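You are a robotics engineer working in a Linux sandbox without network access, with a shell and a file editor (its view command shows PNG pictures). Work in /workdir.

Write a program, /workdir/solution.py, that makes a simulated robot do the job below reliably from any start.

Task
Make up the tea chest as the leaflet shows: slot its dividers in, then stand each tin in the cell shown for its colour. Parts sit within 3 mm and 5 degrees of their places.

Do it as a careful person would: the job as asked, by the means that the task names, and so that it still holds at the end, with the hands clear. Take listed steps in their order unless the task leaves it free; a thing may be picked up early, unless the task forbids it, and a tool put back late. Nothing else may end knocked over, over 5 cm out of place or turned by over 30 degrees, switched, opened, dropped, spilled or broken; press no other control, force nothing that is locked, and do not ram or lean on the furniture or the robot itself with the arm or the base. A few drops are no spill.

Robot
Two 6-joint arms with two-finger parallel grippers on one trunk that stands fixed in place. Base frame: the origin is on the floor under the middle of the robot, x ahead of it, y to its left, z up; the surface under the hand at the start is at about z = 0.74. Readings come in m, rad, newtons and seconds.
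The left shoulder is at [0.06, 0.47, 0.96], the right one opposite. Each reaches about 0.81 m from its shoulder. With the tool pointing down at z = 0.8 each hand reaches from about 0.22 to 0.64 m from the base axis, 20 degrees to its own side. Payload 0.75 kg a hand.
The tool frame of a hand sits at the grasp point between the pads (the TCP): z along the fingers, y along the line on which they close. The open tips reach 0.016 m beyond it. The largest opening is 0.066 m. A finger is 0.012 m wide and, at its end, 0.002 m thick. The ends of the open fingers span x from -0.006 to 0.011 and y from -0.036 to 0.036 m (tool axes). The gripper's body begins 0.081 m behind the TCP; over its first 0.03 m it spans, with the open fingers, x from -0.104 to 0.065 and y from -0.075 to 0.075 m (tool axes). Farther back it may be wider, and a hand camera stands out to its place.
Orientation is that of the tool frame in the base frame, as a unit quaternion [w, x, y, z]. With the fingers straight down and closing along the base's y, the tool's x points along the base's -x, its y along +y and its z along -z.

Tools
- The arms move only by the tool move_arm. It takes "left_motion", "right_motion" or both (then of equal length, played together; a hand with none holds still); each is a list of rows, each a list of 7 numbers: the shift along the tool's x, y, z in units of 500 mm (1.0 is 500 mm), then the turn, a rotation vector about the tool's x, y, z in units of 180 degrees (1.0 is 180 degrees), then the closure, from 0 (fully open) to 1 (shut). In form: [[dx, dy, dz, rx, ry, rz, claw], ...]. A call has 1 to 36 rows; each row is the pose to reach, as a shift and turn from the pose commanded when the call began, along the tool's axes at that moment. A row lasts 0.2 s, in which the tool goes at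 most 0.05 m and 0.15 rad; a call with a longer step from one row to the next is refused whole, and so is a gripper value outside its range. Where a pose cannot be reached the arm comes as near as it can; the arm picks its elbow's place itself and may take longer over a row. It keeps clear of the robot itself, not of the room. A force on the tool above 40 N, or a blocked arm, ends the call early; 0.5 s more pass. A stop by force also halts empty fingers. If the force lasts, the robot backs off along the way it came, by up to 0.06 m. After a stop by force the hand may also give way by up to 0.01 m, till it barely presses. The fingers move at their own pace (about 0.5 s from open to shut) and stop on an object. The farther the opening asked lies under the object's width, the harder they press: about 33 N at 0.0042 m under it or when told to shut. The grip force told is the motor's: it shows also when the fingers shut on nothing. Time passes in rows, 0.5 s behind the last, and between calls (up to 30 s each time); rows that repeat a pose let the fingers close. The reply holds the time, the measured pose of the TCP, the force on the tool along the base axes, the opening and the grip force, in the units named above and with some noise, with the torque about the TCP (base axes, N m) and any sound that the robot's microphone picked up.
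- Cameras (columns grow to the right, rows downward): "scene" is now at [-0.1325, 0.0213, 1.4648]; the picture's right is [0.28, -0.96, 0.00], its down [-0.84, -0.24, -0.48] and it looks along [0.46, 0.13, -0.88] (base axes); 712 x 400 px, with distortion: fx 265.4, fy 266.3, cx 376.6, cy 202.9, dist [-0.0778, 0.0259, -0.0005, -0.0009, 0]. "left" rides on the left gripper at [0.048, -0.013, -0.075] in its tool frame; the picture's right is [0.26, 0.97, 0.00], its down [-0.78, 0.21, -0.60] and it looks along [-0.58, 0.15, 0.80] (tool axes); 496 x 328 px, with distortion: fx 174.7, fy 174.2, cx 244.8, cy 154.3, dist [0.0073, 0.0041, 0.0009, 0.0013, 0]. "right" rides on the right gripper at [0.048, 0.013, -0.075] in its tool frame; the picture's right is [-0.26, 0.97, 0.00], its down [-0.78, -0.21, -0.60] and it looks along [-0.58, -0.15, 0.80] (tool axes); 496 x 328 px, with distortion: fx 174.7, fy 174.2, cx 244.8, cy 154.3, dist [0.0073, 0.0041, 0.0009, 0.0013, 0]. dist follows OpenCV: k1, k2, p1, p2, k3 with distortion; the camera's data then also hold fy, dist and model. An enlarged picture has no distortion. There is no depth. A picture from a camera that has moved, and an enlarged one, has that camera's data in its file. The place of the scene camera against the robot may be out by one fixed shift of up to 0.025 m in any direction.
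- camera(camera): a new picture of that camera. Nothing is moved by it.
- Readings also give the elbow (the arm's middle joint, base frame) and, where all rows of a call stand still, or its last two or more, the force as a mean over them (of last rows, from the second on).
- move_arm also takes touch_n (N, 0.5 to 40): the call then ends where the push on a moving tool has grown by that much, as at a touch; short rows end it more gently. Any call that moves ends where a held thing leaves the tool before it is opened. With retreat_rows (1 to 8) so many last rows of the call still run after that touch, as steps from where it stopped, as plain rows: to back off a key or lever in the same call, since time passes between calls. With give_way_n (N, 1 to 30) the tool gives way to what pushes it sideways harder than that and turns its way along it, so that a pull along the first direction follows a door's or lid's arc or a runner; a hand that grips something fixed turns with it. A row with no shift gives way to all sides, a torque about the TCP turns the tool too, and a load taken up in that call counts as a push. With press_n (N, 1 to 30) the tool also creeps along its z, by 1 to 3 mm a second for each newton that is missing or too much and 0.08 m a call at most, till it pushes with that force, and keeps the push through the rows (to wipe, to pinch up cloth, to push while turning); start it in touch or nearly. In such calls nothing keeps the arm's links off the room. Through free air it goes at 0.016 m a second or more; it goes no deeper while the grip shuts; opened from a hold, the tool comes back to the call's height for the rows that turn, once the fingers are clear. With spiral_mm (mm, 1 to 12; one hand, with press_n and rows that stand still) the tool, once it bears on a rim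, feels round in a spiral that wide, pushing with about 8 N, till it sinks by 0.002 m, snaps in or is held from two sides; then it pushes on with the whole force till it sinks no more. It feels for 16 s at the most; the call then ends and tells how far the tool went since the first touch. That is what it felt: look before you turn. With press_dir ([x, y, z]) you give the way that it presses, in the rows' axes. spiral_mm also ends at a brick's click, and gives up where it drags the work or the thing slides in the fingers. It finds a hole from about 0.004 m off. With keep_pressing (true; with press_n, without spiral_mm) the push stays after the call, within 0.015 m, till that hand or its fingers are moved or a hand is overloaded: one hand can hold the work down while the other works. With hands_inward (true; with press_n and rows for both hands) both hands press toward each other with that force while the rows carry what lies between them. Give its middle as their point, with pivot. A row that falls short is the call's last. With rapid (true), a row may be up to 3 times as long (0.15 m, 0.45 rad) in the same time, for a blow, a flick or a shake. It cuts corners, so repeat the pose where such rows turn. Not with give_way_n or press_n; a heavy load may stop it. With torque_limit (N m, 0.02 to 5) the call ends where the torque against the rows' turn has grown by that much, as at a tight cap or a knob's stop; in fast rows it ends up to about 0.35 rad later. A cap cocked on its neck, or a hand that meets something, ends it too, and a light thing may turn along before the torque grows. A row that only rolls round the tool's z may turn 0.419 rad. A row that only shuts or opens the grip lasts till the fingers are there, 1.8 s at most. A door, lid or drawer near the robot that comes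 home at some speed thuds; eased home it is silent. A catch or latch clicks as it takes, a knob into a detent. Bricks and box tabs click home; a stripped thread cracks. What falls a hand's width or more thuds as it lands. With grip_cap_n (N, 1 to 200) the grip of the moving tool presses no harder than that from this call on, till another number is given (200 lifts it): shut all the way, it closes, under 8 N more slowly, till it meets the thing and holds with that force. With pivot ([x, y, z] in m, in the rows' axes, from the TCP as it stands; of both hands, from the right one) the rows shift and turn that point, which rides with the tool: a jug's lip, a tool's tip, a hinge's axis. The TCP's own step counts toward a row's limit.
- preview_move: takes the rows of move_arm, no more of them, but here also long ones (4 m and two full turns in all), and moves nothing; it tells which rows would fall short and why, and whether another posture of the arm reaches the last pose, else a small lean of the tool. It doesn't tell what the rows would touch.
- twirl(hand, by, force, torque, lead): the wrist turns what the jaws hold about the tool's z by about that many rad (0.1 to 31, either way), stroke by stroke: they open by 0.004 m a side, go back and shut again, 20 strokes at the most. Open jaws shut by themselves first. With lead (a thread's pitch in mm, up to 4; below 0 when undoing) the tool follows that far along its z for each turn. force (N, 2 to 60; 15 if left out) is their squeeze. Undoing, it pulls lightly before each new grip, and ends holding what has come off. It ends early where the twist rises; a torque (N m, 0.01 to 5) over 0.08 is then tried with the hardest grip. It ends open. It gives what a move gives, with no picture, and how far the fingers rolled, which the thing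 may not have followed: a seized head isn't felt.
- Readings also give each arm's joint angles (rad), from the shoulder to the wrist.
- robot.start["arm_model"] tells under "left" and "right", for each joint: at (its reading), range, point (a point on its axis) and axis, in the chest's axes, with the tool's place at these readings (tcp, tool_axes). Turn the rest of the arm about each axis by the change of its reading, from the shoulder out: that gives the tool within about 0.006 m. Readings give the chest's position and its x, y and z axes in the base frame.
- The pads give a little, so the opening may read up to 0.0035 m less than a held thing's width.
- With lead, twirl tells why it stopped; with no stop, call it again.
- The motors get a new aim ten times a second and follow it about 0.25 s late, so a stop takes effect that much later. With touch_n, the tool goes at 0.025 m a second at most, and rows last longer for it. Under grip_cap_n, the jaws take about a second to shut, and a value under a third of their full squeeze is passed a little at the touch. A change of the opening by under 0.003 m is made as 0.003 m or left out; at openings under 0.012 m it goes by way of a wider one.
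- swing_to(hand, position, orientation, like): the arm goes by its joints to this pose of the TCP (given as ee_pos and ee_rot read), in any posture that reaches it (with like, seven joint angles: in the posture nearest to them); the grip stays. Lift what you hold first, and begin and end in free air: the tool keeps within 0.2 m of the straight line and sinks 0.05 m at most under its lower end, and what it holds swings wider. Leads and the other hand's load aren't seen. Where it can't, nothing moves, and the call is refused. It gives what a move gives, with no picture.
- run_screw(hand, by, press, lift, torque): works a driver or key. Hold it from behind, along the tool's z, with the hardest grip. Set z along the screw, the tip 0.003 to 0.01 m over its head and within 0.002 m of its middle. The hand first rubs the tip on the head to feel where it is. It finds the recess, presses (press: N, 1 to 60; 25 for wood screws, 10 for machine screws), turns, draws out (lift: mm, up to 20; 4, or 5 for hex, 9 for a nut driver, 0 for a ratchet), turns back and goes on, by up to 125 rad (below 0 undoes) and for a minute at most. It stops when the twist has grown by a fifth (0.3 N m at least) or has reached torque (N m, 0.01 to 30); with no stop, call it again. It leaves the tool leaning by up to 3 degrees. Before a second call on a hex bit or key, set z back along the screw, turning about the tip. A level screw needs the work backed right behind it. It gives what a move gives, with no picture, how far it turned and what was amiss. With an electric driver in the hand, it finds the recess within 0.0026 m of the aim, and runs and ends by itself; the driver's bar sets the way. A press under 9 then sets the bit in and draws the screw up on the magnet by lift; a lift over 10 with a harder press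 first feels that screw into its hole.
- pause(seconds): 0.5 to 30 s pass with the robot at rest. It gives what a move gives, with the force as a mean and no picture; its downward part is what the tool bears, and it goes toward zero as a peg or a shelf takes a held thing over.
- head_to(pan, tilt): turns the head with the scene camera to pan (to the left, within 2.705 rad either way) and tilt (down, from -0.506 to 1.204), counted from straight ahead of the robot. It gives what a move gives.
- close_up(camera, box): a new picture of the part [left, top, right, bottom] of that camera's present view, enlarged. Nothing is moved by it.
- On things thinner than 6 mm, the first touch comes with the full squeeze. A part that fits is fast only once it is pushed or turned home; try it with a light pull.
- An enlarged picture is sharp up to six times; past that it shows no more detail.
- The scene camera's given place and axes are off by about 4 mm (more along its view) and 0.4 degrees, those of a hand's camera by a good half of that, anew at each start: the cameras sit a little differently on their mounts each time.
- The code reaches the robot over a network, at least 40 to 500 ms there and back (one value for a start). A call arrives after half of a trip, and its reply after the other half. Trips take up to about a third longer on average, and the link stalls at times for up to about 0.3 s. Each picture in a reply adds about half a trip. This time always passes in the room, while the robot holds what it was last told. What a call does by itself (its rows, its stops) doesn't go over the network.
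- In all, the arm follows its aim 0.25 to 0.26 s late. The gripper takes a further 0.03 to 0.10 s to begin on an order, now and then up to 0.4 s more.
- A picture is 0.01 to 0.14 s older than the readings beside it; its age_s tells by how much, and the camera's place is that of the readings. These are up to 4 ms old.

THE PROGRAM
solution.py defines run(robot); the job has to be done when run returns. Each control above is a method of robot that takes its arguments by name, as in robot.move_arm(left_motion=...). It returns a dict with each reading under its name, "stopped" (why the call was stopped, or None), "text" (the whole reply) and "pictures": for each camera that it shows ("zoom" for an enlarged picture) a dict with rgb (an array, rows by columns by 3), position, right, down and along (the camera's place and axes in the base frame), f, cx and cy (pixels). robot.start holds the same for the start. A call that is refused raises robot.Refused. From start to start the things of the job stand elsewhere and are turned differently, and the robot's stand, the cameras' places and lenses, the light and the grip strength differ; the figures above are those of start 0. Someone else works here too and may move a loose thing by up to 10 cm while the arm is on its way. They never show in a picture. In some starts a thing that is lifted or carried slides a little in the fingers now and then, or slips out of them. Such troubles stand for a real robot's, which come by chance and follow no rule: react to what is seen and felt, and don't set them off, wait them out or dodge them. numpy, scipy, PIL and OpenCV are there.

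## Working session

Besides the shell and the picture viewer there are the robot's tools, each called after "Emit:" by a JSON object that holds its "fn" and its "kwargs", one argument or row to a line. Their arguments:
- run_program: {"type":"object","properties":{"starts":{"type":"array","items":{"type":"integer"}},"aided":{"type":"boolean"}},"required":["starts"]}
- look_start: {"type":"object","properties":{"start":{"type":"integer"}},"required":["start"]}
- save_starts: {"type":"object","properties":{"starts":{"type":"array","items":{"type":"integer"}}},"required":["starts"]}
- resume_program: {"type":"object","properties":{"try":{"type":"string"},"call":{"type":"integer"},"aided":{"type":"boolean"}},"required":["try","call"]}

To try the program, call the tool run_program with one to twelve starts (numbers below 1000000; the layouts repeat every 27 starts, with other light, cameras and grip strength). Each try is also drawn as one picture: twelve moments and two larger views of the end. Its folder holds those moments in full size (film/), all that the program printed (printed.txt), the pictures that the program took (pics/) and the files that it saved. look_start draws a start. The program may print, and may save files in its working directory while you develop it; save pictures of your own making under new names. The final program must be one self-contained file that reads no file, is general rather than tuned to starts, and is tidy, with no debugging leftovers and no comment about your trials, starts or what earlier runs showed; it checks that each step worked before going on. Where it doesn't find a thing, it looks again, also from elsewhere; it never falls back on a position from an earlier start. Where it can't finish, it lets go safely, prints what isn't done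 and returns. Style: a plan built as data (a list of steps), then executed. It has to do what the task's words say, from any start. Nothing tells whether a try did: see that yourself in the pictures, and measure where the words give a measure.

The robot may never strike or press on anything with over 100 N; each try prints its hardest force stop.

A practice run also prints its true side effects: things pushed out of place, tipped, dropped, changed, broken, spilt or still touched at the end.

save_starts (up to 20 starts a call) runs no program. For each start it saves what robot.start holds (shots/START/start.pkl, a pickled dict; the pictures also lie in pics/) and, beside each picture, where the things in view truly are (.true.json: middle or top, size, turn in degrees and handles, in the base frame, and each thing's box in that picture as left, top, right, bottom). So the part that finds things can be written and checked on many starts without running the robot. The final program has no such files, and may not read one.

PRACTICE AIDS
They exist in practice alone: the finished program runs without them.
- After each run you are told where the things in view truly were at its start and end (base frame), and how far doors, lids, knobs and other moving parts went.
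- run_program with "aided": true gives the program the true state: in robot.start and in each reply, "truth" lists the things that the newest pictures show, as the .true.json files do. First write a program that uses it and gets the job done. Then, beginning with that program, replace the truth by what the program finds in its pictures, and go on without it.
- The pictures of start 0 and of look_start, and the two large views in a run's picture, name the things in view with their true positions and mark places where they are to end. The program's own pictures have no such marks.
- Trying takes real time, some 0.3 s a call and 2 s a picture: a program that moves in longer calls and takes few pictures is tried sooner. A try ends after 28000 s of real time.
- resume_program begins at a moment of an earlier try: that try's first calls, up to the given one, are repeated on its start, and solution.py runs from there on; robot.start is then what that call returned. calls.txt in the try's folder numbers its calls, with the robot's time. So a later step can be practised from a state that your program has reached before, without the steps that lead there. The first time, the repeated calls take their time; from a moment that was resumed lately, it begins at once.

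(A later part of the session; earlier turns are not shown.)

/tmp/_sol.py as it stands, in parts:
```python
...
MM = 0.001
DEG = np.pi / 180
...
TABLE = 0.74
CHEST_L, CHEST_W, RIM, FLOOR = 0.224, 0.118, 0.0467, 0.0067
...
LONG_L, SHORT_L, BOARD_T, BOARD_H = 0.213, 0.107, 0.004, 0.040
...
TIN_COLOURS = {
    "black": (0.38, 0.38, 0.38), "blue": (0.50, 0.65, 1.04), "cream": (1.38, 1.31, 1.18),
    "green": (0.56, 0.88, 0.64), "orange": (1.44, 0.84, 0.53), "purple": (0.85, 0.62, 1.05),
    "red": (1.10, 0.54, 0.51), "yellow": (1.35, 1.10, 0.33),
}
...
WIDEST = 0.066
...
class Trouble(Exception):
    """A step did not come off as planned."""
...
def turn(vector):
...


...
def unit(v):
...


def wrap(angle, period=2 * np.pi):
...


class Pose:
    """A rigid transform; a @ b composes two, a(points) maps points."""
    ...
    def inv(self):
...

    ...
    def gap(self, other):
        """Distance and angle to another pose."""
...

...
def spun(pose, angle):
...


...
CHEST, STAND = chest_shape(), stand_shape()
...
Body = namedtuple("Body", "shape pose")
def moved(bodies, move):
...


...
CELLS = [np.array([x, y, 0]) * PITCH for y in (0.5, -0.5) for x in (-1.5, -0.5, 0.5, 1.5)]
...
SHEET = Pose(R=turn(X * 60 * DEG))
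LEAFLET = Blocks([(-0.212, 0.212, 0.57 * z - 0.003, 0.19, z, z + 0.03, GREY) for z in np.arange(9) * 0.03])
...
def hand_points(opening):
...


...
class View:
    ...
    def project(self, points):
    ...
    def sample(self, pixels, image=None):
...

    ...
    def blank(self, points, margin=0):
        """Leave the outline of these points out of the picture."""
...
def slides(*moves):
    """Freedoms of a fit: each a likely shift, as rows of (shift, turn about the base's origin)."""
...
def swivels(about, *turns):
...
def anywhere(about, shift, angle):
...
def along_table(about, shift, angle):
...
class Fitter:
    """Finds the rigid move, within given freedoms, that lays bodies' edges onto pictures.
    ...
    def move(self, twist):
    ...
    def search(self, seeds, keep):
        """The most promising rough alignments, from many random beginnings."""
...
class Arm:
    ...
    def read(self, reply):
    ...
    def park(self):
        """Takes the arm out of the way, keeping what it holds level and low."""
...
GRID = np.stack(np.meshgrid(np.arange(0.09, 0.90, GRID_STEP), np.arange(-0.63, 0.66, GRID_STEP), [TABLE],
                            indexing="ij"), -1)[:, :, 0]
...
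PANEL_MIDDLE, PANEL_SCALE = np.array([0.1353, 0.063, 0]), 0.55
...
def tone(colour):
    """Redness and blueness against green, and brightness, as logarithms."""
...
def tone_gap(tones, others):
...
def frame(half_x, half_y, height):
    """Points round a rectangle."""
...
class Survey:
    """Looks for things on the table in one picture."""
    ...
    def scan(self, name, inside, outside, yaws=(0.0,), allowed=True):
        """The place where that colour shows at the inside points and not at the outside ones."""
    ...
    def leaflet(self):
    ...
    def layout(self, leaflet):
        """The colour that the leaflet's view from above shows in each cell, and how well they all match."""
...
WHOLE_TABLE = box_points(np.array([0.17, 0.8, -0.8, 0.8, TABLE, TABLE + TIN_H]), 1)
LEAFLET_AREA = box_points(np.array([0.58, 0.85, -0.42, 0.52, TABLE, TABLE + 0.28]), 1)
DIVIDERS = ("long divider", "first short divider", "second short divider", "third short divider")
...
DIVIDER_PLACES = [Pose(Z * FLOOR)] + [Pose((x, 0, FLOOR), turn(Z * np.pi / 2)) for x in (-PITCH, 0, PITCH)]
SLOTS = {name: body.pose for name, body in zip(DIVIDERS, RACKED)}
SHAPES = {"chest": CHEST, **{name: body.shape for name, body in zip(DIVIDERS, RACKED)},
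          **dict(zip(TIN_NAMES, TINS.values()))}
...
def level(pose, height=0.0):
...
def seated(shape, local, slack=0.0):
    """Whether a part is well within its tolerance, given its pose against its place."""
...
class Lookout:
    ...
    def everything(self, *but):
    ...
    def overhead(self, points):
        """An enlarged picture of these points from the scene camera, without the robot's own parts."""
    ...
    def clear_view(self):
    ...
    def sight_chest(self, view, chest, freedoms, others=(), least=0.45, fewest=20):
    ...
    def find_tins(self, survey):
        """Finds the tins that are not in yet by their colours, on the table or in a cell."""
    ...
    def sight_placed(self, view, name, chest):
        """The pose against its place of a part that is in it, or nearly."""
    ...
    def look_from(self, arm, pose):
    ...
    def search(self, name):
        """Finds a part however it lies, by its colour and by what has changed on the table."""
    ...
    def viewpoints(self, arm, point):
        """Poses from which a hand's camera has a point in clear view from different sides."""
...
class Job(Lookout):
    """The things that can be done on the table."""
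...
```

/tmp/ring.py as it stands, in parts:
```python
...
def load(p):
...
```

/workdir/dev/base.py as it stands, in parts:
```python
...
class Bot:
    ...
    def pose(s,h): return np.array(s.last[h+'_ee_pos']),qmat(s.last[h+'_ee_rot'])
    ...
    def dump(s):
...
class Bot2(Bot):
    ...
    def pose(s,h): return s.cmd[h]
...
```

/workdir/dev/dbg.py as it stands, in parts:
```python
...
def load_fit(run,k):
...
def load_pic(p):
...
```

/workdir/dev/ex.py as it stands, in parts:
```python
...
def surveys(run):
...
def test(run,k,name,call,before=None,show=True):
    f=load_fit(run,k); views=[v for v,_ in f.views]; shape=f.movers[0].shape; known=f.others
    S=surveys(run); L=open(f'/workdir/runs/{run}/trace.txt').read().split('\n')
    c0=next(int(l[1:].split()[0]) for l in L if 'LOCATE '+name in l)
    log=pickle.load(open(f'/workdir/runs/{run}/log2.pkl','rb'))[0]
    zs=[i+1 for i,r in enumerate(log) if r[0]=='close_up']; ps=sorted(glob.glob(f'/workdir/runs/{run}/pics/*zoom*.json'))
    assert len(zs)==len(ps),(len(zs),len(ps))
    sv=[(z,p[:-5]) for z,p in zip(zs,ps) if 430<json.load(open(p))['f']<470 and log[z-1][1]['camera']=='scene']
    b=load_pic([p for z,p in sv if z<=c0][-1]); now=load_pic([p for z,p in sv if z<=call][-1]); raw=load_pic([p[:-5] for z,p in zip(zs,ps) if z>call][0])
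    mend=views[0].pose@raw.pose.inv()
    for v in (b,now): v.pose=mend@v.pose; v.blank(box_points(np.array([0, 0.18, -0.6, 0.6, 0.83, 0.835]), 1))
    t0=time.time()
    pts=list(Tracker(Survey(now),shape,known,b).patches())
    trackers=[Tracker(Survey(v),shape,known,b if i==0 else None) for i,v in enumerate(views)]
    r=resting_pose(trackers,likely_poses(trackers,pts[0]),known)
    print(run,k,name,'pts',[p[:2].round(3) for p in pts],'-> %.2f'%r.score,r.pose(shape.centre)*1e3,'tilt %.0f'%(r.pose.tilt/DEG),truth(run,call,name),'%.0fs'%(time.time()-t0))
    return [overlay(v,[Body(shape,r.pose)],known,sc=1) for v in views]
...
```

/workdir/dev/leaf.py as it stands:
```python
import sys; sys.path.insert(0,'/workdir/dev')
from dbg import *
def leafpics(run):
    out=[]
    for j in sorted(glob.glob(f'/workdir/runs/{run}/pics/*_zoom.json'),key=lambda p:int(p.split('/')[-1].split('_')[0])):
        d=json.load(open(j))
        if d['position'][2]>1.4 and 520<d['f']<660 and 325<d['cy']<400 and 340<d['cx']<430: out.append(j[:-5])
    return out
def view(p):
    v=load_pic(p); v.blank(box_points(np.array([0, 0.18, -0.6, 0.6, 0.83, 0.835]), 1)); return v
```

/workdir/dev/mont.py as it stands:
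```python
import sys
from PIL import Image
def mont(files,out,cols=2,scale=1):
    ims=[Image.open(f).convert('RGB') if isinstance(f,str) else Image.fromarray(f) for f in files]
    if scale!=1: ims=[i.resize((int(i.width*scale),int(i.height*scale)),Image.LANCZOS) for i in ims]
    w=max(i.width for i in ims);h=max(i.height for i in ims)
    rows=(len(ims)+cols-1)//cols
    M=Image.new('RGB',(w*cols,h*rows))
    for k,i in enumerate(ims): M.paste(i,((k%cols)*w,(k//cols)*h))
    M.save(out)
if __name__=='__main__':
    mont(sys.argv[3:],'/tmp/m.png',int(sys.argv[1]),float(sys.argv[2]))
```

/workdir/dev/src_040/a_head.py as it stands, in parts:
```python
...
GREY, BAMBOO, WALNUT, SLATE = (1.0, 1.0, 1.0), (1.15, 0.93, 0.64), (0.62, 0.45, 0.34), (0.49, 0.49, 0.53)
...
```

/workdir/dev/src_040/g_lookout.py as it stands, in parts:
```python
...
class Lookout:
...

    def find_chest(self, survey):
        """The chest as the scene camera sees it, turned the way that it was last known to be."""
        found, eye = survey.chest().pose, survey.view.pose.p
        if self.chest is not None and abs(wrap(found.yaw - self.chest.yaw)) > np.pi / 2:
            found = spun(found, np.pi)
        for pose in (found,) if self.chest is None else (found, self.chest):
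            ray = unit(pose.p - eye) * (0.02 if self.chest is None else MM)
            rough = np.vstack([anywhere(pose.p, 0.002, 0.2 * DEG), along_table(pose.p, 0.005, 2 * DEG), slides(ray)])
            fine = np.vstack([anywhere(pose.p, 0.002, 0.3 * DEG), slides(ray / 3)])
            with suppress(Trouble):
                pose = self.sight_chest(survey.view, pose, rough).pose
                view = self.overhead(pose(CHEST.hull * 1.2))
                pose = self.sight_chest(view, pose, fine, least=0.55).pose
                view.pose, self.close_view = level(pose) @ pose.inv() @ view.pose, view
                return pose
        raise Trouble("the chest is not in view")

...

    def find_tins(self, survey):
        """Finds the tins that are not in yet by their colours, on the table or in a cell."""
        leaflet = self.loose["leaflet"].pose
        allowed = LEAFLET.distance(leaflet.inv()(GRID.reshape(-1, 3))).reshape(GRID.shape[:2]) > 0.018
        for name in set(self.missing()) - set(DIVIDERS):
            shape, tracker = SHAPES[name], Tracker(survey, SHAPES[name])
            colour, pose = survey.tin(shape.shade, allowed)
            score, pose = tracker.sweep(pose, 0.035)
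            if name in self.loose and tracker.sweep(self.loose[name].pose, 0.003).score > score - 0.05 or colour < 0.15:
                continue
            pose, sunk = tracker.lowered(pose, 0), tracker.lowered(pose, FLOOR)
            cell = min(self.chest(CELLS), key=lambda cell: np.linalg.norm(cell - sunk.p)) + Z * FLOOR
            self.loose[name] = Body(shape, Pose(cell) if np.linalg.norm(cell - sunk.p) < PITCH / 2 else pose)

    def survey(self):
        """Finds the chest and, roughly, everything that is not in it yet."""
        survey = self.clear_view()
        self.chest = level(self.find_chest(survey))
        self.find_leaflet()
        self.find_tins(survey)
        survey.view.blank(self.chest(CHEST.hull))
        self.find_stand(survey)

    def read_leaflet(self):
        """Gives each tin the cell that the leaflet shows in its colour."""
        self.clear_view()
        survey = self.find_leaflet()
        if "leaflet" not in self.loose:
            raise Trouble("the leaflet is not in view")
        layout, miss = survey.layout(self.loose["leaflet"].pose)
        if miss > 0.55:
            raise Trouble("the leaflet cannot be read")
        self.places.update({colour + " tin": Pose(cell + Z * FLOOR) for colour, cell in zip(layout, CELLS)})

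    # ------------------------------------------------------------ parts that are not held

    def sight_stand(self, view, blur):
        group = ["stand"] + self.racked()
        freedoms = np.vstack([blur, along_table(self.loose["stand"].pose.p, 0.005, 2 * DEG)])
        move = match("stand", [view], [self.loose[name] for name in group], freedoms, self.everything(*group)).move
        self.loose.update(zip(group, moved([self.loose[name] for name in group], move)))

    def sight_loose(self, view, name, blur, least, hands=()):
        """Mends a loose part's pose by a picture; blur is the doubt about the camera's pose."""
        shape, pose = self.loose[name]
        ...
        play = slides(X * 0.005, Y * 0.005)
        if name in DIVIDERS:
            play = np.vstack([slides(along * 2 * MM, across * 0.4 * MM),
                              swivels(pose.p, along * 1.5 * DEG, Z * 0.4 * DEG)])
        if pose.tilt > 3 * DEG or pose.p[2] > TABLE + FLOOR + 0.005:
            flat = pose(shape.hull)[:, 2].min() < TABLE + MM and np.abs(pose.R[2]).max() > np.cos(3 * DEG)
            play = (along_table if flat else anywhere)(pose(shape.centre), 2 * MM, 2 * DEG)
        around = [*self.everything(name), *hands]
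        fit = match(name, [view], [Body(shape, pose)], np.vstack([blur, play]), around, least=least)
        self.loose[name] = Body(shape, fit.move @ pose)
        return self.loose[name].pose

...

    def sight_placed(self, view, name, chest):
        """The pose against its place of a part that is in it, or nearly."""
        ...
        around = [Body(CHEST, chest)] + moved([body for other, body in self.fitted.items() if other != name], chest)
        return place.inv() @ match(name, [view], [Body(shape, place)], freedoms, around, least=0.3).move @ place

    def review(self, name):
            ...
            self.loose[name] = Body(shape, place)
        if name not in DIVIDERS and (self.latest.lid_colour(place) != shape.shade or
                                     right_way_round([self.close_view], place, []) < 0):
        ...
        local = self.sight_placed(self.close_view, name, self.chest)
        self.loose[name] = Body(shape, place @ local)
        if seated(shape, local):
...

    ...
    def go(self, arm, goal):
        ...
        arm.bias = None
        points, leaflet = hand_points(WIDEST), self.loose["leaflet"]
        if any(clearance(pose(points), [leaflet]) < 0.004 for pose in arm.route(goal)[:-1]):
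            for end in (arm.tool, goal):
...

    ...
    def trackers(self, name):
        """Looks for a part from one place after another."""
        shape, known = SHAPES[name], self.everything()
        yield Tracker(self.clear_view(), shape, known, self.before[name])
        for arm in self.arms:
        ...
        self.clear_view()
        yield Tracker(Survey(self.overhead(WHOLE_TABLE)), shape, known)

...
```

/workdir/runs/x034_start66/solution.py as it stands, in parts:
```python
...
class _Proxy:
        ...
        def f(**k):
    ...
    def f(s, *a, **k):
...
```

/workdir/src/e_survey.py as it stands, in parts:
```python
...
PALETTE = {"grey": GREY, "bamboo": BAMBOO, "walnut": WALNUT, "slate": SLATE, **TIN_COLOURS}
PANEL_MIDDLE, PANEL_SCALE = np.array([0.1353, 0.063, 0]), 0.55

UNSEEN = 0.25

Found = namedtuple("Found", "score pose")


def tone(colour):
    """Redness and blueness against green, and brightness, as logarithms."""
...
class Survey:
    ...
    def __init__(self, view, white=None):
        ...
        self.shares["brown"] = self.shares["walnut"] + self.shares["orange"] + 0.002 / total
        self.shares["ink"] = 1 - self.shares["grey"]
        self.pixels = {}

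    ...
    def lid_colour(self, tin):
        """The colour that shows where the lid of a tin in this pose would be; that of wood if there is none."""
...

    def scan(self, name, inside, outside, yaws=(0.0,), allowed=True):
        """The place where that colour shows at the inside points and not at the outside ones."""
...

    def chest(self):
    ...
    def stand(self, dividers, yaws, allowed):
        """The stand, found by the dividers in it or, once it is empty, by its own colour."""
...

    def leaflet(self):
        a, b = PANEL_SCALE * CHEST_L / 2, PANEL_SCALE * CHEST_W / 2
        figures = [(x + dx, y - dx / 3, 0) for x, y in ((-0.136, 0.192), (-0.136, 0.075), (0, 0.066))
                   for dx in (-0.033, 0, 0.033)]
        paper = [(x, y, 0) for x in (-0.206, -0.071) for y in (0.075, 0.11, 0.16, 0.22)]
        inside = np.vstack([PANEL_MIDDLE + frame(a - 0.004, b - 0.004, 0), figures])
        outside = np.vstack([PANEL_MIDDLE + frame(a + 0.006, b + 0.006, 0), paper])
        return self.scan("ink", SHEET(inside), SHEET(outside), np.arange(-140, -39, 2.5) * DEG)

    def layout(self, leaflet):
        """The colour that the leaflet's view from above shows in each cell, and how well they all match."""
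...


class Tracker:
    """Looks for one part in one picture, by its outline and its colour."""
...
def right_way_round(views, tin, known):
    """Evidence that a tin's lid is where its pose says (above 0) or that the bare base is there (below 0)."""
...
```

View /tmp/m.png

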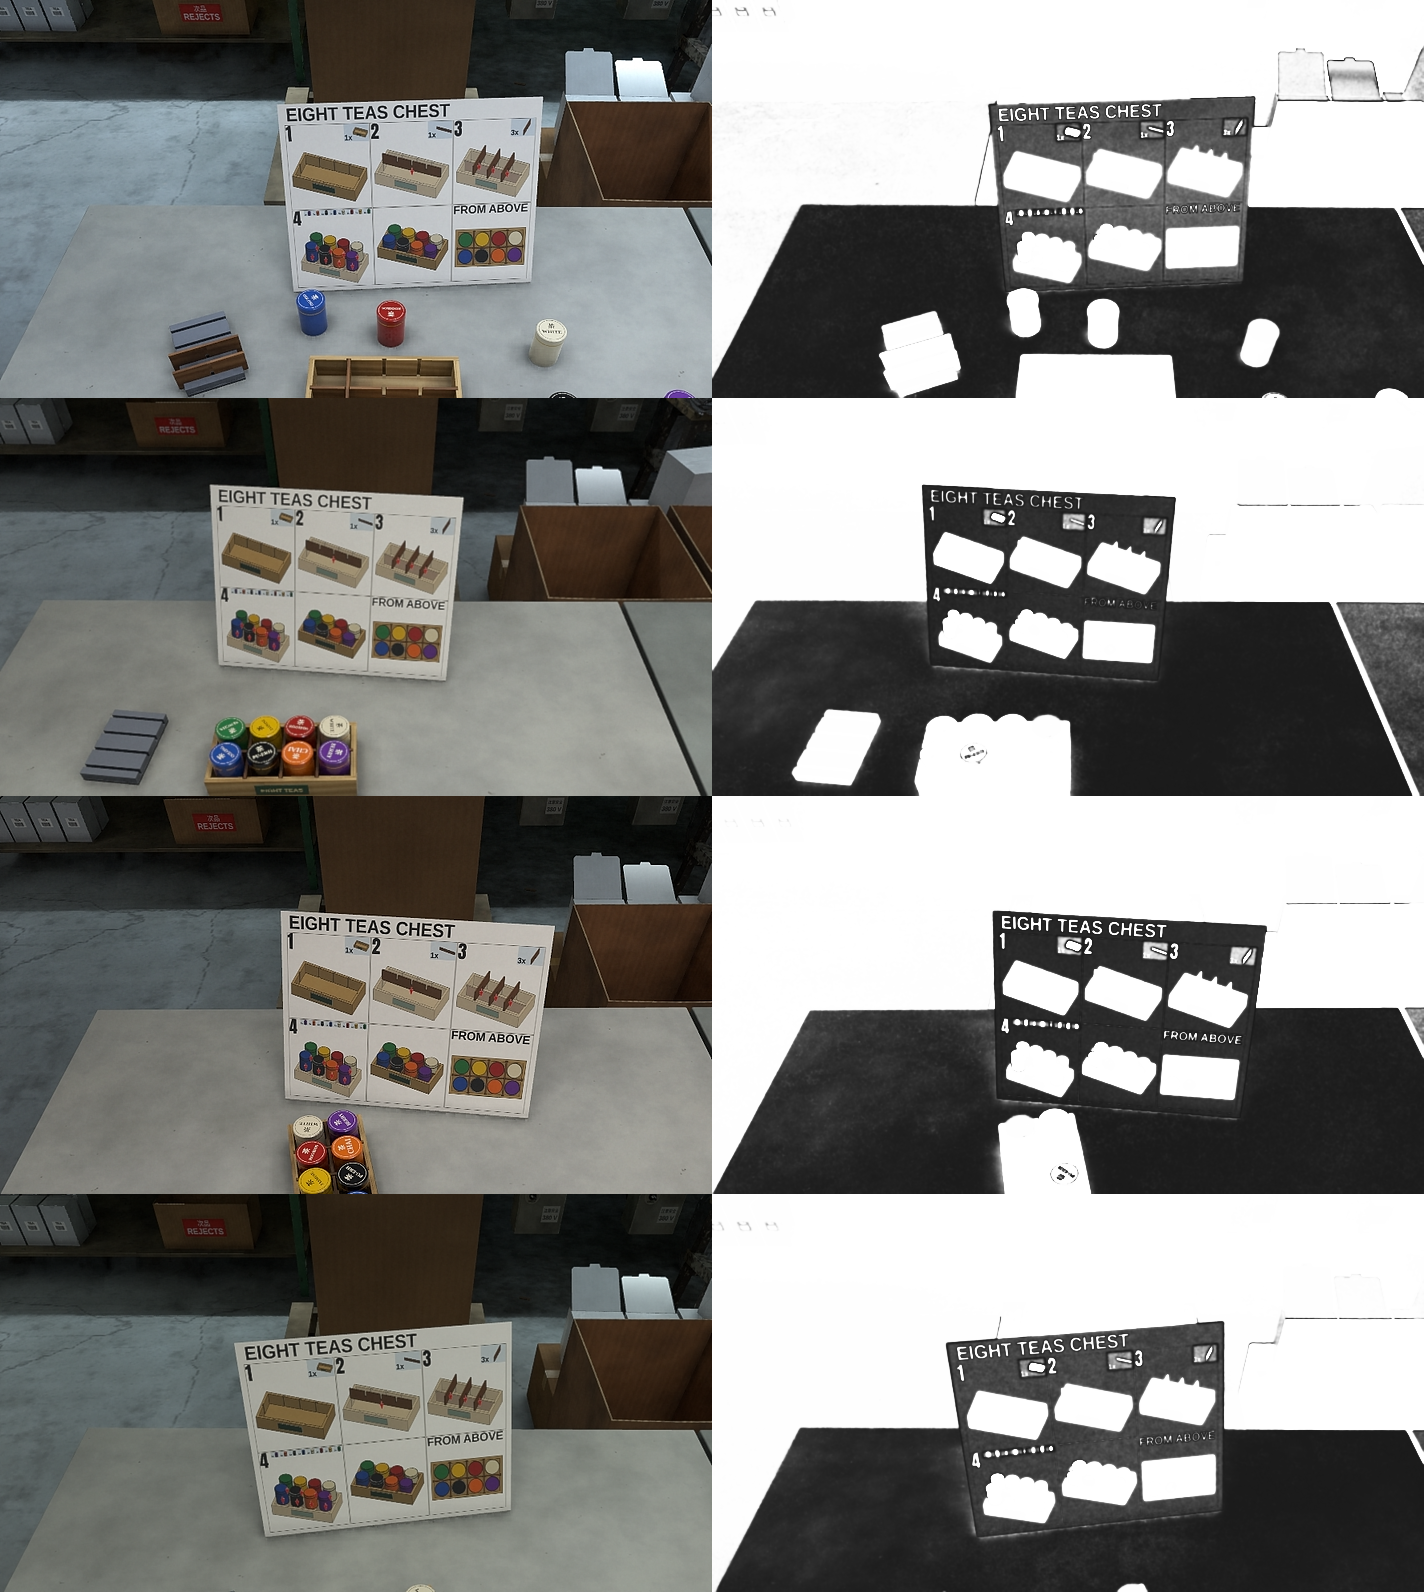

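```bash
cd /workdir && cat > /tmp/l2.py <<'EOF'
exec(open('/workdir/dev/leaf.py').read())
import re
def mend_of(run):
    L=open(f'/workdir/runs/{run}/trace.txt').read(); m=re.search(r'chest \[([^\]]*)\] \S+ mend \[([^\]]*)\] \[([^\]]*)\]',L)
    c,t,r=(np.array(g.split(),float) for g in m.groups()); R=turn(r*DEG); return Pose(c*MM+t*MM-R@(c*MM),R)
xs,ys=np.meshgrid(np.arange(-.25,.25,.0005),np.arange(.34,-.03,-.0005)); P=np.dstack([xs,ys,0*xs]); acc=[]
for r in sorted(glob.glob('/workdir/runs/04[02]_*')):
    run=r.split('/')[-1]; v=load_pic(leafpics(run)[0]); v.pose=mend_of(run)@v.pose; s=Survey(v); f=s.leaflet()
    px=v.project(f.pose(SHEET(P))).astype(np.float32); acc.append(cv2.remap(s.shares['ink'],px,None,cv2.INTER_LINEAR))
    pap=v.sample(v.project(f.pose(SHEET(np.array([(x,y,0) for x in(-.068,.068) for y in (.04,.09,.16,.2)])))),s.tones)
    print(run,round(float(f.score),2),f.pose.p[:2],np.median(pap,0))
im=np.dstack([np.mean(acc,0)*255]*3).astype(np.uint8)
for x in np.arange(-.2,.21,.05): c=int((x+.25)/.0005); im[:,c]=(255,0,0); cv2.putText(im,'%.2f'%x,(c+2,730),0,.45,(255,255,0))
for y in np.arange(0,.31,.05): c=int((.34-y)/.0005); im[c]=(255,0,0); cv2.putText(im,'%.2f'%y,(2,c-2),0,.45,(0,160,0))
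mont([im],'/tmp/m.png',1,1)
EOF
python /tmp/l2.py
```

```text
040_start54 0.79 [0.69 0.03] [0.01 0.02 0.24]
040_start55 0.68 [ 0.65 -0.12] [ 0.02 -0.    0.18]
040_start56 0.55 [0.7  0.11] [-0.01  0.04  0.16]
040_start57 0.71 [0.64 0.15] [ 0.02 -0.01  0.09]
040_start58 0.82 [0.65 0.19] [0.01 0.01 0.12]
040_start63 0.76 [0.61 0.23] [ 0.02 -0.    0.07]
040_start66 0.79 [0.64 0.13] [-0.01  0.02  0.11]
040_start86 0.78 [ 0.59 -0.01] [0.   0.   0.21]
040_start88 0.77 [0.66 0.12] [0.02 0.02 0.08]
040_start91 0.82 [0.63 0.18] [ 0.01 -0.01  0.03]
042_start25 0.65 [ 0.64 -0.04] [ 0.02 -0.    0.2 ]
042_start51 0.79 [0.62 0.05] [-0.01  0.01  0.21]
042_start52 0.8 [ 0.64 -0.04] [0.   0.01 0.2 ]
042_start79 0.77 [ 0.64 -0.04] [0.   0.   0.19]
```

View /tmp/m.png

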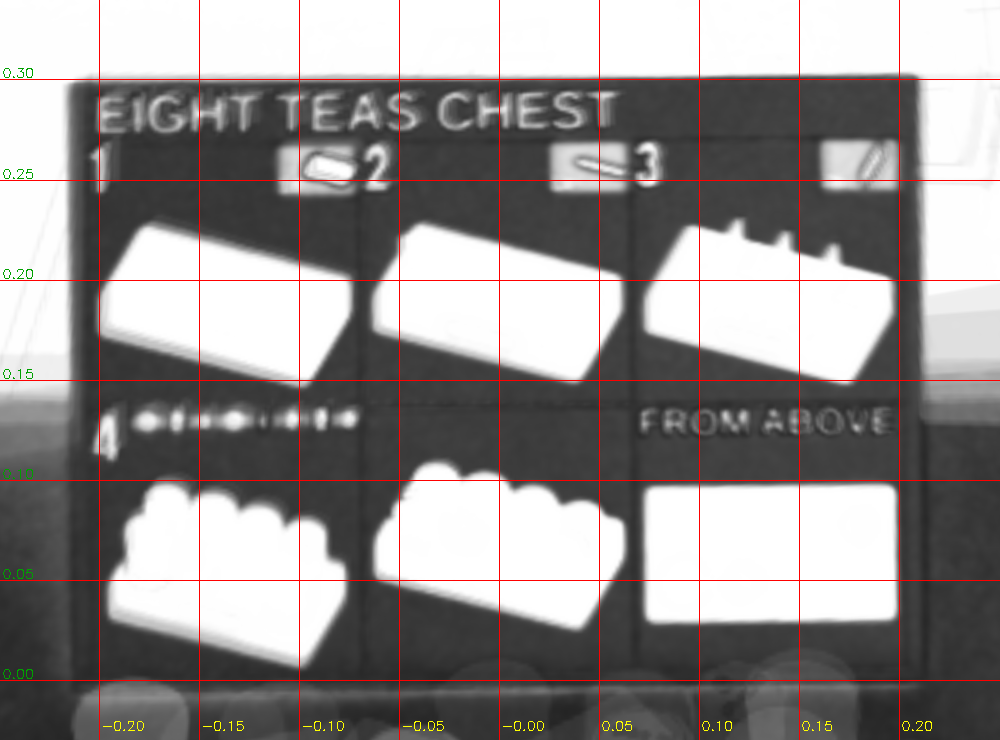

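```bash
cd /workdir && cat > /tmp/l3.py <<'EOF'
exec(open('/workdir/dev/leaf.py').read())
import time
a, b = PANEL_SCALE * CHEST_L / 2, PANEL_SCALE * CHEST_W / 2
def old():
    figures = [(x + dx, y - dx / 3, 0) for x, y in ((-0.136, 0.192), (-0.136, 0.075), (0, 0.066)) for dx in (-0.033, 0, 0.033)]
    paper = [(x, y, 0) for x in (-0.206, -0.071) for y in (0.075, 0.11, 0.16, 0.22)]
    return np.vstack([PANEL_MIDDLE + frame(a - 0.004, b - 0.004, 0), figures]), np.vstack([PANEL_MIDDLE + frame(a + 0.006, b + 0.006, 0), paper])
def new():
    F=[(-0.136, 0.189), (0, 0.189), (0.136, 0.189), (-0.136, 0.048), (0, 0.066)]
    figures = np.array([(x + dx, y - dx / 4, 0) for x, y in F for dx in (-0.034, 0, 0.034)])
    return (np.vstack([PANEL_MIDDLE + frame(a - 0.004, b - 0.004, 0), figures - Y * 0.021, figures + Y * 0.019]),
            np.vstack([PANEL_MIDDLE + frame(a + 0.006, b + 0.006, 0), figures - Y * 0.04, figures[:9] + Y * 0.042]))
yaws=np.arange(-140, -39, 2.5) * DEG
runs=[r.split('/')[-1] for r in sorted(glob.glob('/workdir/runs/04[01]_*')+glob.glob('/workdir/runs/034_*')+glob.glob('/workdir/runs/029_*'))]
for run in runs:
    ps=leafpics(run)
    if not ps: print(run,'none'); continue
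    out=[]
    for p in (ps[0],ps[len(ps)//3],ps[-1]):
        s=Survey(view(p)); row=[]
        s.shares['ink2']=np.clip((np.maximum(np.linalg.norm(s.tones[...,:2],axis=2),-s.tones[...,2]/4)-.04)/.1,0,1)
        for nm,(i,o) in (('ink',old()),('ink2',new())):
            f=s.scan(nm,SHEET(i),SHEET(o),yaws); g=s.scan(nm,SHEET(i),SHEET(o),yaws,np.linalg.norm(GRID-f.pose.p,axis=2)>.05)
            lay,miss=s.layout(f.pose); row+=[f.score,g.score,miss+(lay!=list(TIN_COLOURS))*10]
        out.append(row)
    o=np.array(out); print(run,'old %.2f %.2f miss %.2f | new %.2f %.2f miss %.2f'%(o[:,0].min(),o[:,1].max(),o[:,2].max(),o[:,3].min(),o[:,4].max(),o[:,5].max()),flush=True)
EOF
time python /tmp/l3.py
```

```text
029_start16 old 0.75 0.49 miss 10.33 | new 0.95 0.58 miss 10.33
029_start27 old 0.65 0.45 miss 10.35 | new 0.95 0.57 miss 10.35
029_start28 old 0.67 0.44 miss 10.32 | new 0.95 0.55 miss 10.32
029_start29 old 0.62 0.49 miss 10.33 | new 0.84 0.54 miss 10.33
029_start30 old 0.73 0.43 miss 10.34 | new 0.96 0.57 miss 10.34
029_start31 old 0.70 0.46 miss 10.33 | new 0.94 0.54 miss 10.32
029_start32 old 0.56 0.42 miss 10.31 | new 0.95 0.55 miss 10.31
029_start34 old 0.69 0.48 miss 10.34 | new 0.96 0.55 miss 10.34
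029_start35 old 0.57 0.58 miss 11.02 | new 0.96 0.55 miss 10.34
029_start36 old 0.67 0.49 miss 10.35 | new 0.94 0.55 miss 10.35
029_start38 old 0.70 0.43 miss 10.32 | new 0.95 0.54 miss 10.32
029_start39 old 0.75 0.58 miss 10.33 | new 0.94 0.56 miss 10.34
034_start59 old 0.51 0.41 miss 10.32 | new 0.95 0.57 miss 10.32
034_start60 old 0.64 0.44 miss 10.30 | new 0.95 0.61 miss 10.30
034_start61 old 0.71 0.53 miss 10.31 | new 0.94 0.58 miss 10.31
034_start62 old 0.60 0.46 miss 10.34 | new 0.96 0.55 miss 10.34
034_start64 old 0.72 0.58 miss 10.33 | new 0.97 0.56 miss 10.33
034_start65 old 0.74 0.51 miss 10.31 | new 0.94 0.53 miss 10.31
034_start67 old 0.69 0.59 miss 10.33 | new 0.94 0.56 miss 10.34
034_start68 old 0.65 0.43 miss 10.36 | new 0.96 0.55 miss 10.37
034_start69 old 0.73 0.49 miss 10.31 | new 0.94 0.55 miss 10.31
034_start70 old 0.73 0.43 miss 10.34 | new 0.95 0.53 miss 10.34
040_start54 old 0.73 0.48 miss 10.33 | new 0.94 0.56 miss 10.33
040_start55 old 0.62 0.59 miss 10.32 | new 0.96 0.52 miss 10.32
040_start56 old 0.44 0.46 miss 10.82 | new 0.70 0.57 miss 10.31
040_start57 old 0.71 0.43 miss 10.34 | new 0.96 0.57 miss 10.34
040_start58 old 0.76 0.44 miss 10.37 | new 0.96 0.54 miss 10.37
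040_start63 old 0.69 0.42 miss 10.33 | new 0.95 0.53 miss 10.33
040_start66 old 0.79 0.42 miss 10.31 | new 0.93 0.55 miss 10.31
040_start86 old 0.67 0.61 miss 10.32 | new 0.94 0.57 miss 10.32
040_start88 old 0.75 0.54 miss 10.34 | new 0.95 0.56 miss 10.34
040_start91 old 0.73 0.45 miss 10.35 | new 0.97 0.54 miss 10.36
041_start17 old 0.73 0.46 miss 10.34 | new 0.97 0.56 miss 10.34
041_start18 old 0.59 0.54 miss 10.31 | new 0.95 0.59 miss 10.30
041_start19 old 0.67 0.44 miss 10.31 | new 0.95 0.59 miss 10.31
041_start20 old 0.68 0.48 miss 10.33 | new 0.96 0.54 miss 10.33
041_start21 old 0.65 0.40 miss 10.34 | new 0.95 0.59 miss 10.34
041_start22 old 0.63 0.45 miss 10.34 | new 0.96 0.59 miss 10.34
041_start23 old 0.72 0.52 miss 10.31 | new 0.95 0.52 miss 10.31
041_start24 old 0.75 0.47 miss 10.32 | new 0.95 0.55 miss 10.32
041_start25 old 0.62 0.60 miss 10.71 | new 0.96 0.57 miss 10.31
041_start26 old 0.56 0.44 miss 10.33 | new 0.96 0.56 miss 10.33
real	2m17.705s
user	2m14.931s
sys	0m3.716s
```

```bash
cd /workdir && cat > dev/absent.py <<'EOF'
import sys,re; sys.path.insert(0,'/workdir/dev')
from dbg import *
def cases(run,most=6):
    L=open(f'/workdir/runs/{run}/trace.txt').read()
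    ks=re.findall(r'scan bamboo.*\n.*fit(\d+) chest v1.*\n.*fit(\d+) chest v1',L); seen=set()
    for k0,k in ks:
        f=load_fit(run,int(k)); n=len(f.movers)-1
        if f.riders or n in seen: continue
        seen.add(n); white=Survey(load_fit(run,int(k0)).views[0][0]).white
        r=f.run(); v=f.views[0][0]; yield v,white,moved(f.movers,r.move)
def lookout(ch,present):
    J=Job.__new__(Job); J.chest=ch; J.loose={}; J.places=dict(zip(DIVIDERS,DIVIDER_PLACES)); J.fitted={n:Body(SHAPES[n],J.places[n]) for n in present}; return J
if __name__=='__main__':
  rows=[]
  for r in sorted(glob.glob('/workdir/runs/040_*')+glob.glob('/workdir/runs/042_*')+glob.glob('/workdir/runs/034_*')):
    run=r.split('/')[-1]
    for v,white,bodies in cases(run):
        ch=bodies[0].pose; present=[n for n,p in zip(DIVIDERS,DIVIDER_PLACES) if any(b.shape is SHAPES[n] and b.pose.gap(ch@p)[0]<.002 for b in bodies[1:])]
        s=Survey(v,white)
        for n,p in zip(DIVIDERS,DIVIDER_PLACES):
            place=ch@p; sh=SHAPES[n]; along,across,_=place.R.T
            play = np.vstack([slides(along * 0.5 * MM, across * 0.4 * MM, Z * 2.5 * MM), swivels(place.p, across * 1.5 * DEG),anywhere(place.p, 0.2 * MM, 0.2 * DEG)])
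            f=Fitter([v],[Body(sh,place)],play,[bodies[0]]+[Body(SHAPES[o],ch@q) for o,q in zip(DIVIDERS,DIVIDER_PLACES) if o in present and o!=n]).run()
            pose=f.move@place; xs=np.linspace(-1,1,24)*(sh.length/2-.005)
            px=v.project(pose([(x,0,BOARD_H) for x in xs]))
            rows.append(dict(run=run,n=n,there=n in present,k=len(present),score=f.score,walnut=v.sample(px,s.shares['walnut']),tones=v.sample(px,s.tones),seated=seated(sh,place.inv()@pose)))
  pickle.dump(rows,open('/tmp/absent.pkl','wb'))
EOF
time python dev/absent.py; python - <<'EOF'
import pickle,numpy as np
np.set_printoptions(precision=2,suppress=True,linewidth=200)
R=pickle.load(open('/tmp/absent.pkl','rb'))
for there in (True,False):
    r=[x for x in R if x['there']==there]; print(there,len(r))
    s=np.sort([x['score'] for x in r]); print(' score',s[:8],s[-12:])
    w=np.sort([x['walnut'].mean() for x in r]); print(' walnut',w[:8],w[-12:])
    w=np.sort([(x['walnut']>.5).mean() for x in r]); print(' walnut>.5',w[:8],w[-12:])
    t=np.array([np.median(x['tones'],0) for x in r]); print(' tones',np.percentile(t,[0,5,50,95,100],axis=0).T)
for x in sorted([x for x in R if not x['there']],key=lambda x:-x['score'])[:8]: print(x['run'],x['n'],x['k'],round(x['score'],2),x['walnut'].mean().round(2),x['seated'])
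EOF
```

```text
True 240
 score [0.31 0.32 0.38 0.39 0.42 0.43 0.43 0.45] [0.81 0.81 0.81 0.81 0.81 0.81 0.82 0.82 0.82 0.82 0.83 0.83]
 walnut [0.26 0.26 0.27 0.28 0.28 0.28 0.28 0.28] [0.36 0.36 0.36 0.37 0.37 0.37 0.37 0.37 0.37 0.38 0.38 0.39]
 walnut>.5 [0. 0. 0. 0. 0. 0. 0. 0.] [0.04 0.04 0.04 0.04 0.04 0.04 0.04 0.04 0.04 0.04 0.12 0.12]
 tones [[ 0.32  0.32  0.34  0.35  0.36]
 [-0.37 -0.35 -0.32 -0.27 -0.25]
 [-0.54 -0.49 -0.43 -0.38 -0.34]]
False 240
 score [0.   0.   0.01 0.01 0.02 0.02 0.02 0.02] [0.19 0.2  0.21 0.21 0.21 0.22 0.22 0.26 0.27 0.27 0.27 0.31]
 walnut [0. 0. 0. 0. 0. 0. 0. 0.] [0.07 0.07 0.07 0.07 0.08 0.08 0.08 0.08 0.08 0.09 0.09 0.1 ]
 walnut>.5 [0. 0. 0. 0. 0. 0. 0. 0.] [0.04 0.04 0.04 0.04 0.04 0.04 0.04 0.04 0.04 0.08 0.08 0.08]
 tones [[ 0.16  0.18  0.2   0.27  0.32]
 [-0.55 -0.48 -0.34 -0.31 -0.29]
 [-0.85 -0.69 -0.27 -0.02  0.06]]
040_start63 first short divider 1 0.31 0.07 True
034_start70 third short divider 2 0.27 0.06 True
042_start79 second short divider 1 0.27 0.07 True
034_start70 third short divider 1 0.27 0.06 True
042_start25 second short divider 1 0.26 0.1 True
042_start51 third short divider 2 0.22 0.06 True
042_start52 second short divider 1 0.22 0.06 True
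040_start55 second short divider 2 0.21 0.06 True
real	1m36.483s
user	2m14.007s
sys	0m0.844s
```

```bash
cd /workdir && grep -n "WALNUT\|BAMBOO" src/a_head.py; python - <<'EOF'
import sys; sys.path.insert(0,'/workdir/dev')
from dbg import *
R=pickle.load(open('/tmp/absent.pkl','rb'))
print(tone(WALNUT),tone(BAMBOO))
for nm,fn in [('gap.1',lambda t:(tone_gap(t,tone(WALNUT))<.1).mean()),('gap.15',lambda t:(tone_gap(t,tone(WALNUT))<.15).mean()),('gap.2',lambda t:(tone_gap(t,tone(WALNUT))<.2).mean()),('nearer',lambda t:(tone_gap(t,tone(WALNUT))<tone_gap(t,tone(BAMBOO))).mean()),
   ('red>.27',lambda t:(t[:,0]>.27).mean()),('p70gap',lambda t:np.percentile(tone_gap(t,tone(WALNUT)),70)),('p80gap',lambda t:np.percentile(tone_gap(t,tone(WALNUT)),80))]:
    a=np.sort([fn(x['tones']) for x in R if x['there']]); b=np.sort([fn(x['tones']) for x in R if not x['there']])
    print(nm,'there',a[:4],a[-4:],'absent',b[:4],b[-4:])
EOF
```

```text
29:GREY, BAMBOO, WALNUT, SLATE = (1.0, 1.0, 1.0), (1.15, 0.93, 0.64), (0.62, 0.45, 0.34), (0.49, 0.49, 0.53)
[ 0.32 -0.28 -0.8 ] [ 0.21 -0.37 -0.07]
gap.1 there [0. 0. 0. 0.] [0.25 0.25 0.25 0.38] absent [0. 0. 0. 0.] [0.08 0.08 0.08 0.08]
gap.15 there [0. 0. 0. 0.] [0.79 0.88 0.92 0.96] absent [0. 0. 0. 0.] [0.29 0.33 0.33 0.38]
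gap.2 there [0.54 0.54 0.58 0.62] [1. 1. 1. 1.] absent [0. 0. 0. 0.] [0.67 0.67 0.67 0.75]
nearer there [0.46 0.46 0.46 0.46] [1. 1. 1. 1.] absent [0.   0.   0.   0.04] [0.58 0.58 0.58 0.62]
red>.27 there [1. 1. 1. 1.] [1. 1. 1. 1.] absent [0. 0. 0. 0.] [0.54 0.54 0.54 0.58]
p70gap there [0.14 0.14 0.14 0.15] [0.2  0.2  0.2  0.21] absent [0.2  0.2  0.2  0.21] [0.39 0.39 0.4  0.4 ]
p80gap there [0.14 0.15 0.15 0.15] [0.21 0.21 0.21 0.22] absent [0.2  0.21 0.21 0.22] [0.4  0.4  0.4  0.41]
```

```bash
cd /workdir && cat > /tmp/e43.py <<'EOF'
import sys; sys.path.insert(0,'dev'); from ed import *
sub(E,'''PANEL_MIDDLE, PANEL_SCALE = np.array([0.1353, 0.063, 0]), 0.55

UNSEEN''','''UNSEEN''')
sub(E,'''UNSEEN = 0.25
''','''UNSEEN = 0.25

# Where the leaflet's sheet has its five figures and its view from above, and the scale of that view.
FIGURES = [(-0.136, 0.189), (0, 0.189), (0.136, 0.189), (-0.136, 0.048), (0, 0.066)]
PANEL_MIDDLE, PANEL_SCALE = np.array([0.1353, 0.063, 0]), 0.55
''')
sub(E,'''        self.shares["ink"] = 1 - self.shares["grey"]
''','''        stain = np.maximum(np.linalg.norm(self.tones[..., :2], axis=2), -self.tones[..., 2] / 4)
        self.shares["ink"] = np.clip(stain / 0.1 - 0.5, 0, 1)
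''')
cut(E,'''    def leaflet(self):''','''    def layout(self''','''    def leaflet(self):
        """The leaflet, found by the pattern that its figures make on the paper."""
        a, b = PANEL_SCALE * CHEST_L / 2, PANEL_SCALE * CHEST_W / 2
        figures = np.array([(x + dx, y - dx / 4, 0) for x, y in FIGURES for dx in (-0.034, 0, 0.034)])
        ink = [PANEL_MIDDLE + frame(a - 0.004, b - 0.004, 0), figures - Y * 0.021, figures + Y * 0.019]
        paper = [PANEL_MIDDLE + frame(a + 0.006, b + 0.006, 0), figures - Y * 0.04, figures[:9] + Y * 0.042]
        return self.scan("ink", SHEET(np.vstack(ink)), SHEET(np.vstack(paper)), np.arange(-140, -39, 2.5) * DEG)

''')
sub(E,'''    def scan(self, name''','''    def shows_divider(self, shape, pose):
        """Whether the top edge of a divider in this pose shows the red of walnut all along, not that of bamboo."""
        edge = pose(np.linspace(-X, X, 24) * (shape.length / 2 - 0.005) + Z * BOARD_H)
        redness = self.view.sample(self.view.project(edge), self.tones)[:, 0]
        return np.mean(redness > (tone(WALNUT)[0] + tone(BAMBOO)[0]) / 2) > 0.8

    def scan(self, name''')
cut(G,'''    def find_chest(self, survey):''','''    def find_tins(self''','''    def surveys(self, first):
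        """A survey and then, for as long as more are asked for, those of the hands' cameras from over the table."""
        yield first
        for arm in self.arms:
            for pose in self.viewpoints(arm, np.array([0.38, arm.chain.shoulder[1] / 2, TABLE + 0.15])):
                view = self.look_from(arm, pose)
                arm.park()
                yield Survey(view)

    def find_chest(self, survey):
        """The chest as the scene camera sees it, turned the way that it was last known to be."""
        known = [] if self.chest is None else [self.chest]
        for other, pose in ((other, pose) for other in self.surveys(survey) for pose in [other.chest().pose] + known):
            if known and abs(wrap(pose.yaw - self.chest.yaw)) > np.pi / 2:
                pose = spun(pose, np.pi)
            ray = unit(pose.p - survey.view.pose.p) * (MM if known else 0.02)
            play = along_table(pose.p, 0.005, 2 * DEG) * (1 if other is survey else 2.5)
            rough = np.vstack([anywhere(pose.p, 0.002, 0.2 * DEG), play, slides(ray)])
            fine = np.vstack([anywhere(pose.p, 0.002, 0.3 * DEG), slides(ray / 3)])
            with suppress(Trouble):
                pose = self.sight_chest(survey.view, pose, rough).pose
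                view = self.overhead(pose(CHEST.hull * 1.2))
                pose = self.sight_chest(view, pose, fine, least=0.55).pose
                view.pose, self.close_view = level(pose) @ pose.inv() @ view.pose, view
                return pose
        raise Trouble("the chest is not in view")

    def find_leaflet(self, survey):
        """Finds the leaflet; gives the colours that it shows in the cells, or none where it cannot be read."""
        pose = survey.leaflet().pose
        layout, miss = survey.layout(pose)
        if miss > 0.55:
            return []
        self.loose["leaflet"] = Body(LEAFLET, pose)
        return layout

    def find_stand(self, survey):
        """Finds the stand with the dividers that are still in it, near where it last stood."""
        names, yaws, allowed = DIVIDERS, np.arange(0, 360, 4) * DEG, True
        if "stand" in self.loose:
            names, last = self.racked(), self.loose["stand"].pose
            yaws, allowed = last.yaw + np.arange(-40, 41, 4) * DEG, np.linalg.norm(GRID - last.p, axis=2) < 0.14
        racked = {name: Body(SHAPES[name], SLOTS[name]) for name in names}
        for other in self.surveys(survey):
            other.view.blank(self.chest(CHEST.hull))
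            found = other.stand(racked.values(), yaws, allowed)
            if found.score > 0.4:
                self.loose["stand"] = Body(STAND, found.pose)
            if "stand" in self.loose:
                return self.loose.update(zip(racked, moved(racked.values(), self.loose["stand"].pose)))
        raise Trouble("the dividers are not in view")

''')
sub(G,'''        self.find_leaflet()
        self.find_tins(survey)
        survey.view.blank(self.chest(CHEST.hull))
''','''        self.find_leaflet(Survey(self.overhead(LEAFLET_AREA)))
        self.find_tins(survey)
''')
cut(G,'''        survey = self.find_leaflet()''','''    # ------------------------------------------------------------ parts that are not held''','''        for survey in self.surveys(Survey(self.overhead(LEAFLET_AREA))):
            layout = self.find_leaflet(survey)
            if layout:
                return self.places.update({name + " tin": Pose(cell + Z * FLOOR) for name, cell in zip(layout, CELLS)})
        raise Trouble("the leaflet cannot be read")

''')
sub(G,'''    def sight_placed(self, view, name, chest):''','''    def sight_placed(self, view, name, chest, least=0.3):''')
sub(G,'''around, least=0.3).move @ place''','''around, least=least).move @ place''')
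cut(G,'''        if name not in DIVIDERS and (self.latest.lid_colour''','''        self.loose[name] = Body(shape, place @ local)''','''        if name in DIVIDERS:
            local = self.sight_placed(self.close_view, name, self.chest, least=0.15)
            if not Survey(self.close_view, self.latest.white).shows_divider(shape, place @ local):
                raise Trouble(f"the {name} does not stand in its grooves")
        elif self.latest.lid_colour(place) == shape.shade and right_way_round([self.close_view], place, []) >= 0:
            local = self.sight_placed(self.close_view, name, self.chest)
        else:
            raise Trouble(f"the {name} does not stand in its cell")
''')
sub(G,'''        points, leaflet = hand_points(WIDEST), self.loose["leaflet"]
        if any(''','''        points, leaflet = hand_points(WIDEST), self.loose.get("leaflet")
        if leaflet and any(''')
cut(G,'''        shape, known = SHAPES[name], self.everything()
        yield Tracker(self.clear_view()''','''        yield Tracker(Survey(self.overhead(WHOLE_TABLE))''','''        shape, known, first = SHAPES[name], self.everything(), self.clear_view()
        for survey in self.surveys(first):
            yield Tracker(survey, shape, known, self.before[name] if survey is first else None)
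        self.clear_view()
''')
EOF
python /tmp/e43.py; awk 'length>120{print FILENAME": "FNR": "length}' src/*.py; sed -n '/^class Tracker/,/def sweep/p' src/e_survey.py; python - <<'EOF'
import glob,re,numpy as np
for key in ('walnut','slate'):
    s=[]
    for d in sorted(glob.glob('/workdir/runs/0[34]*_start*')):
        try: L=open(d+'/trace.txt').read()
        except: continue
        s+=[(float(a),d.split('/')[-1]) for a in re.findall(r'scan %s ([\d.]+)'%key,L)]
    print(key,len(s),sorted(set(s))[:14])
EOF
```

```text
class Tracker:
    """Looks for one part in one picture, by its outline and its colour."""

    MARGIN = 200

    def __init__(self, survey, shape, known=(), before=None):
        """Colour counts only where no known body passes for it; what an earlier picture showed too counts less."""
        self.view = view = survey.view
        self.shape, rays = shape, view.rays(3)
        face = cast(view.pose.p, rays.reshape(-1, 3), known)[1].reshape(rays.shape[:2])
        telling = np.array([1] + [body.shape is not LEAFLET and body.shape.shade != shape.shade for body in known])
        telling = cv2.resize(telling[face // FACES].astype(np.float32), tuple(view.size))
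        edges = survey.edges
        if before:
            news = view.news(before)
            telling = np.maximum(0.3 * telling, news)
            edges = edges * np.maximum(0.5, cv2.dilate(news, np.ones((9, 9))))
        self.colour = cv2.blur(np.float32(survey.shares[shape.shade] * telling), (3, 3)) * view.clear
        self.layers = np.array([np.pad(np.uint8(100 * np.where(view.clear, layer, UNSEEN) + 0.5), self.MARGIN,
                                       constant_values=100 * UNSEEN) for layer in (*edges, self.colour)])

    def patches(self):
        """Points over the table where the biggest patches of the part's colour are."""
        view, eye, rays = self.view, self.view.pose.p, self.view.rays()
        points = eye + rays * ((TABLE + 0.04 - eye[2]) / np.minimum(rays[..., 2:], -0.1))
        colour = self.colour * (points[..., 0] > 0.1) * (points[..., 0] < 0.8) * (np.abs(points[..., 1]) < 0.7)
        mass = cv2.GaussianBlur(colour, (0, 0), 0.008 * view.f[0] / (eye[2] - TABLE))
        for _ in range(3):
            index = np.unravel_index(mass.argmax(), mass.shape)
            if mass[index] < 0.1:
                return
            point = points[index]
            for _ in range(4):
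                near = np.linalg.norm(points - point, axis=2) < self.shape.radius + 0.01
                point = np.average(points[near], axis=0, weights=colour[near] ** 2 + 1e-6)
            mass[near] = mass[index] = colour[near] = 0
            yield point

    def sweep(self, pose, reach):
walnut 310 [(0.45, '032_start10'), (0.47, '034_start67'), (0.49, '031_start13'), (0.5, '042_start79'), (0.51, '042_start79'), (0.52, '042_start79'), (0.53, '034_start65'), (0.53, '042_start79'), (0.54, '031_start13'), (0.54, '034_start65'), (0.54, '042_start79'), (0.55, '031_start13'), (0.55, '034_start65'), (0.55, '034_start67')]
slate 703 [(0.44, '030_start9'), (0.44, '033_start9'), (0.45, '030_start9'), (0.45, '033_start9'), (0.45, '038_start9'), (0.46, '030_start9'), (0.46, '033_start9'), (0.46, '038_start9'), (0.47, '030_start9'), (0.47, '033_start9'), (0.48, '030_start9'), (0.48, '033_start9'), (0.49, '033_start9'), (0.5, '033_start6')]
```

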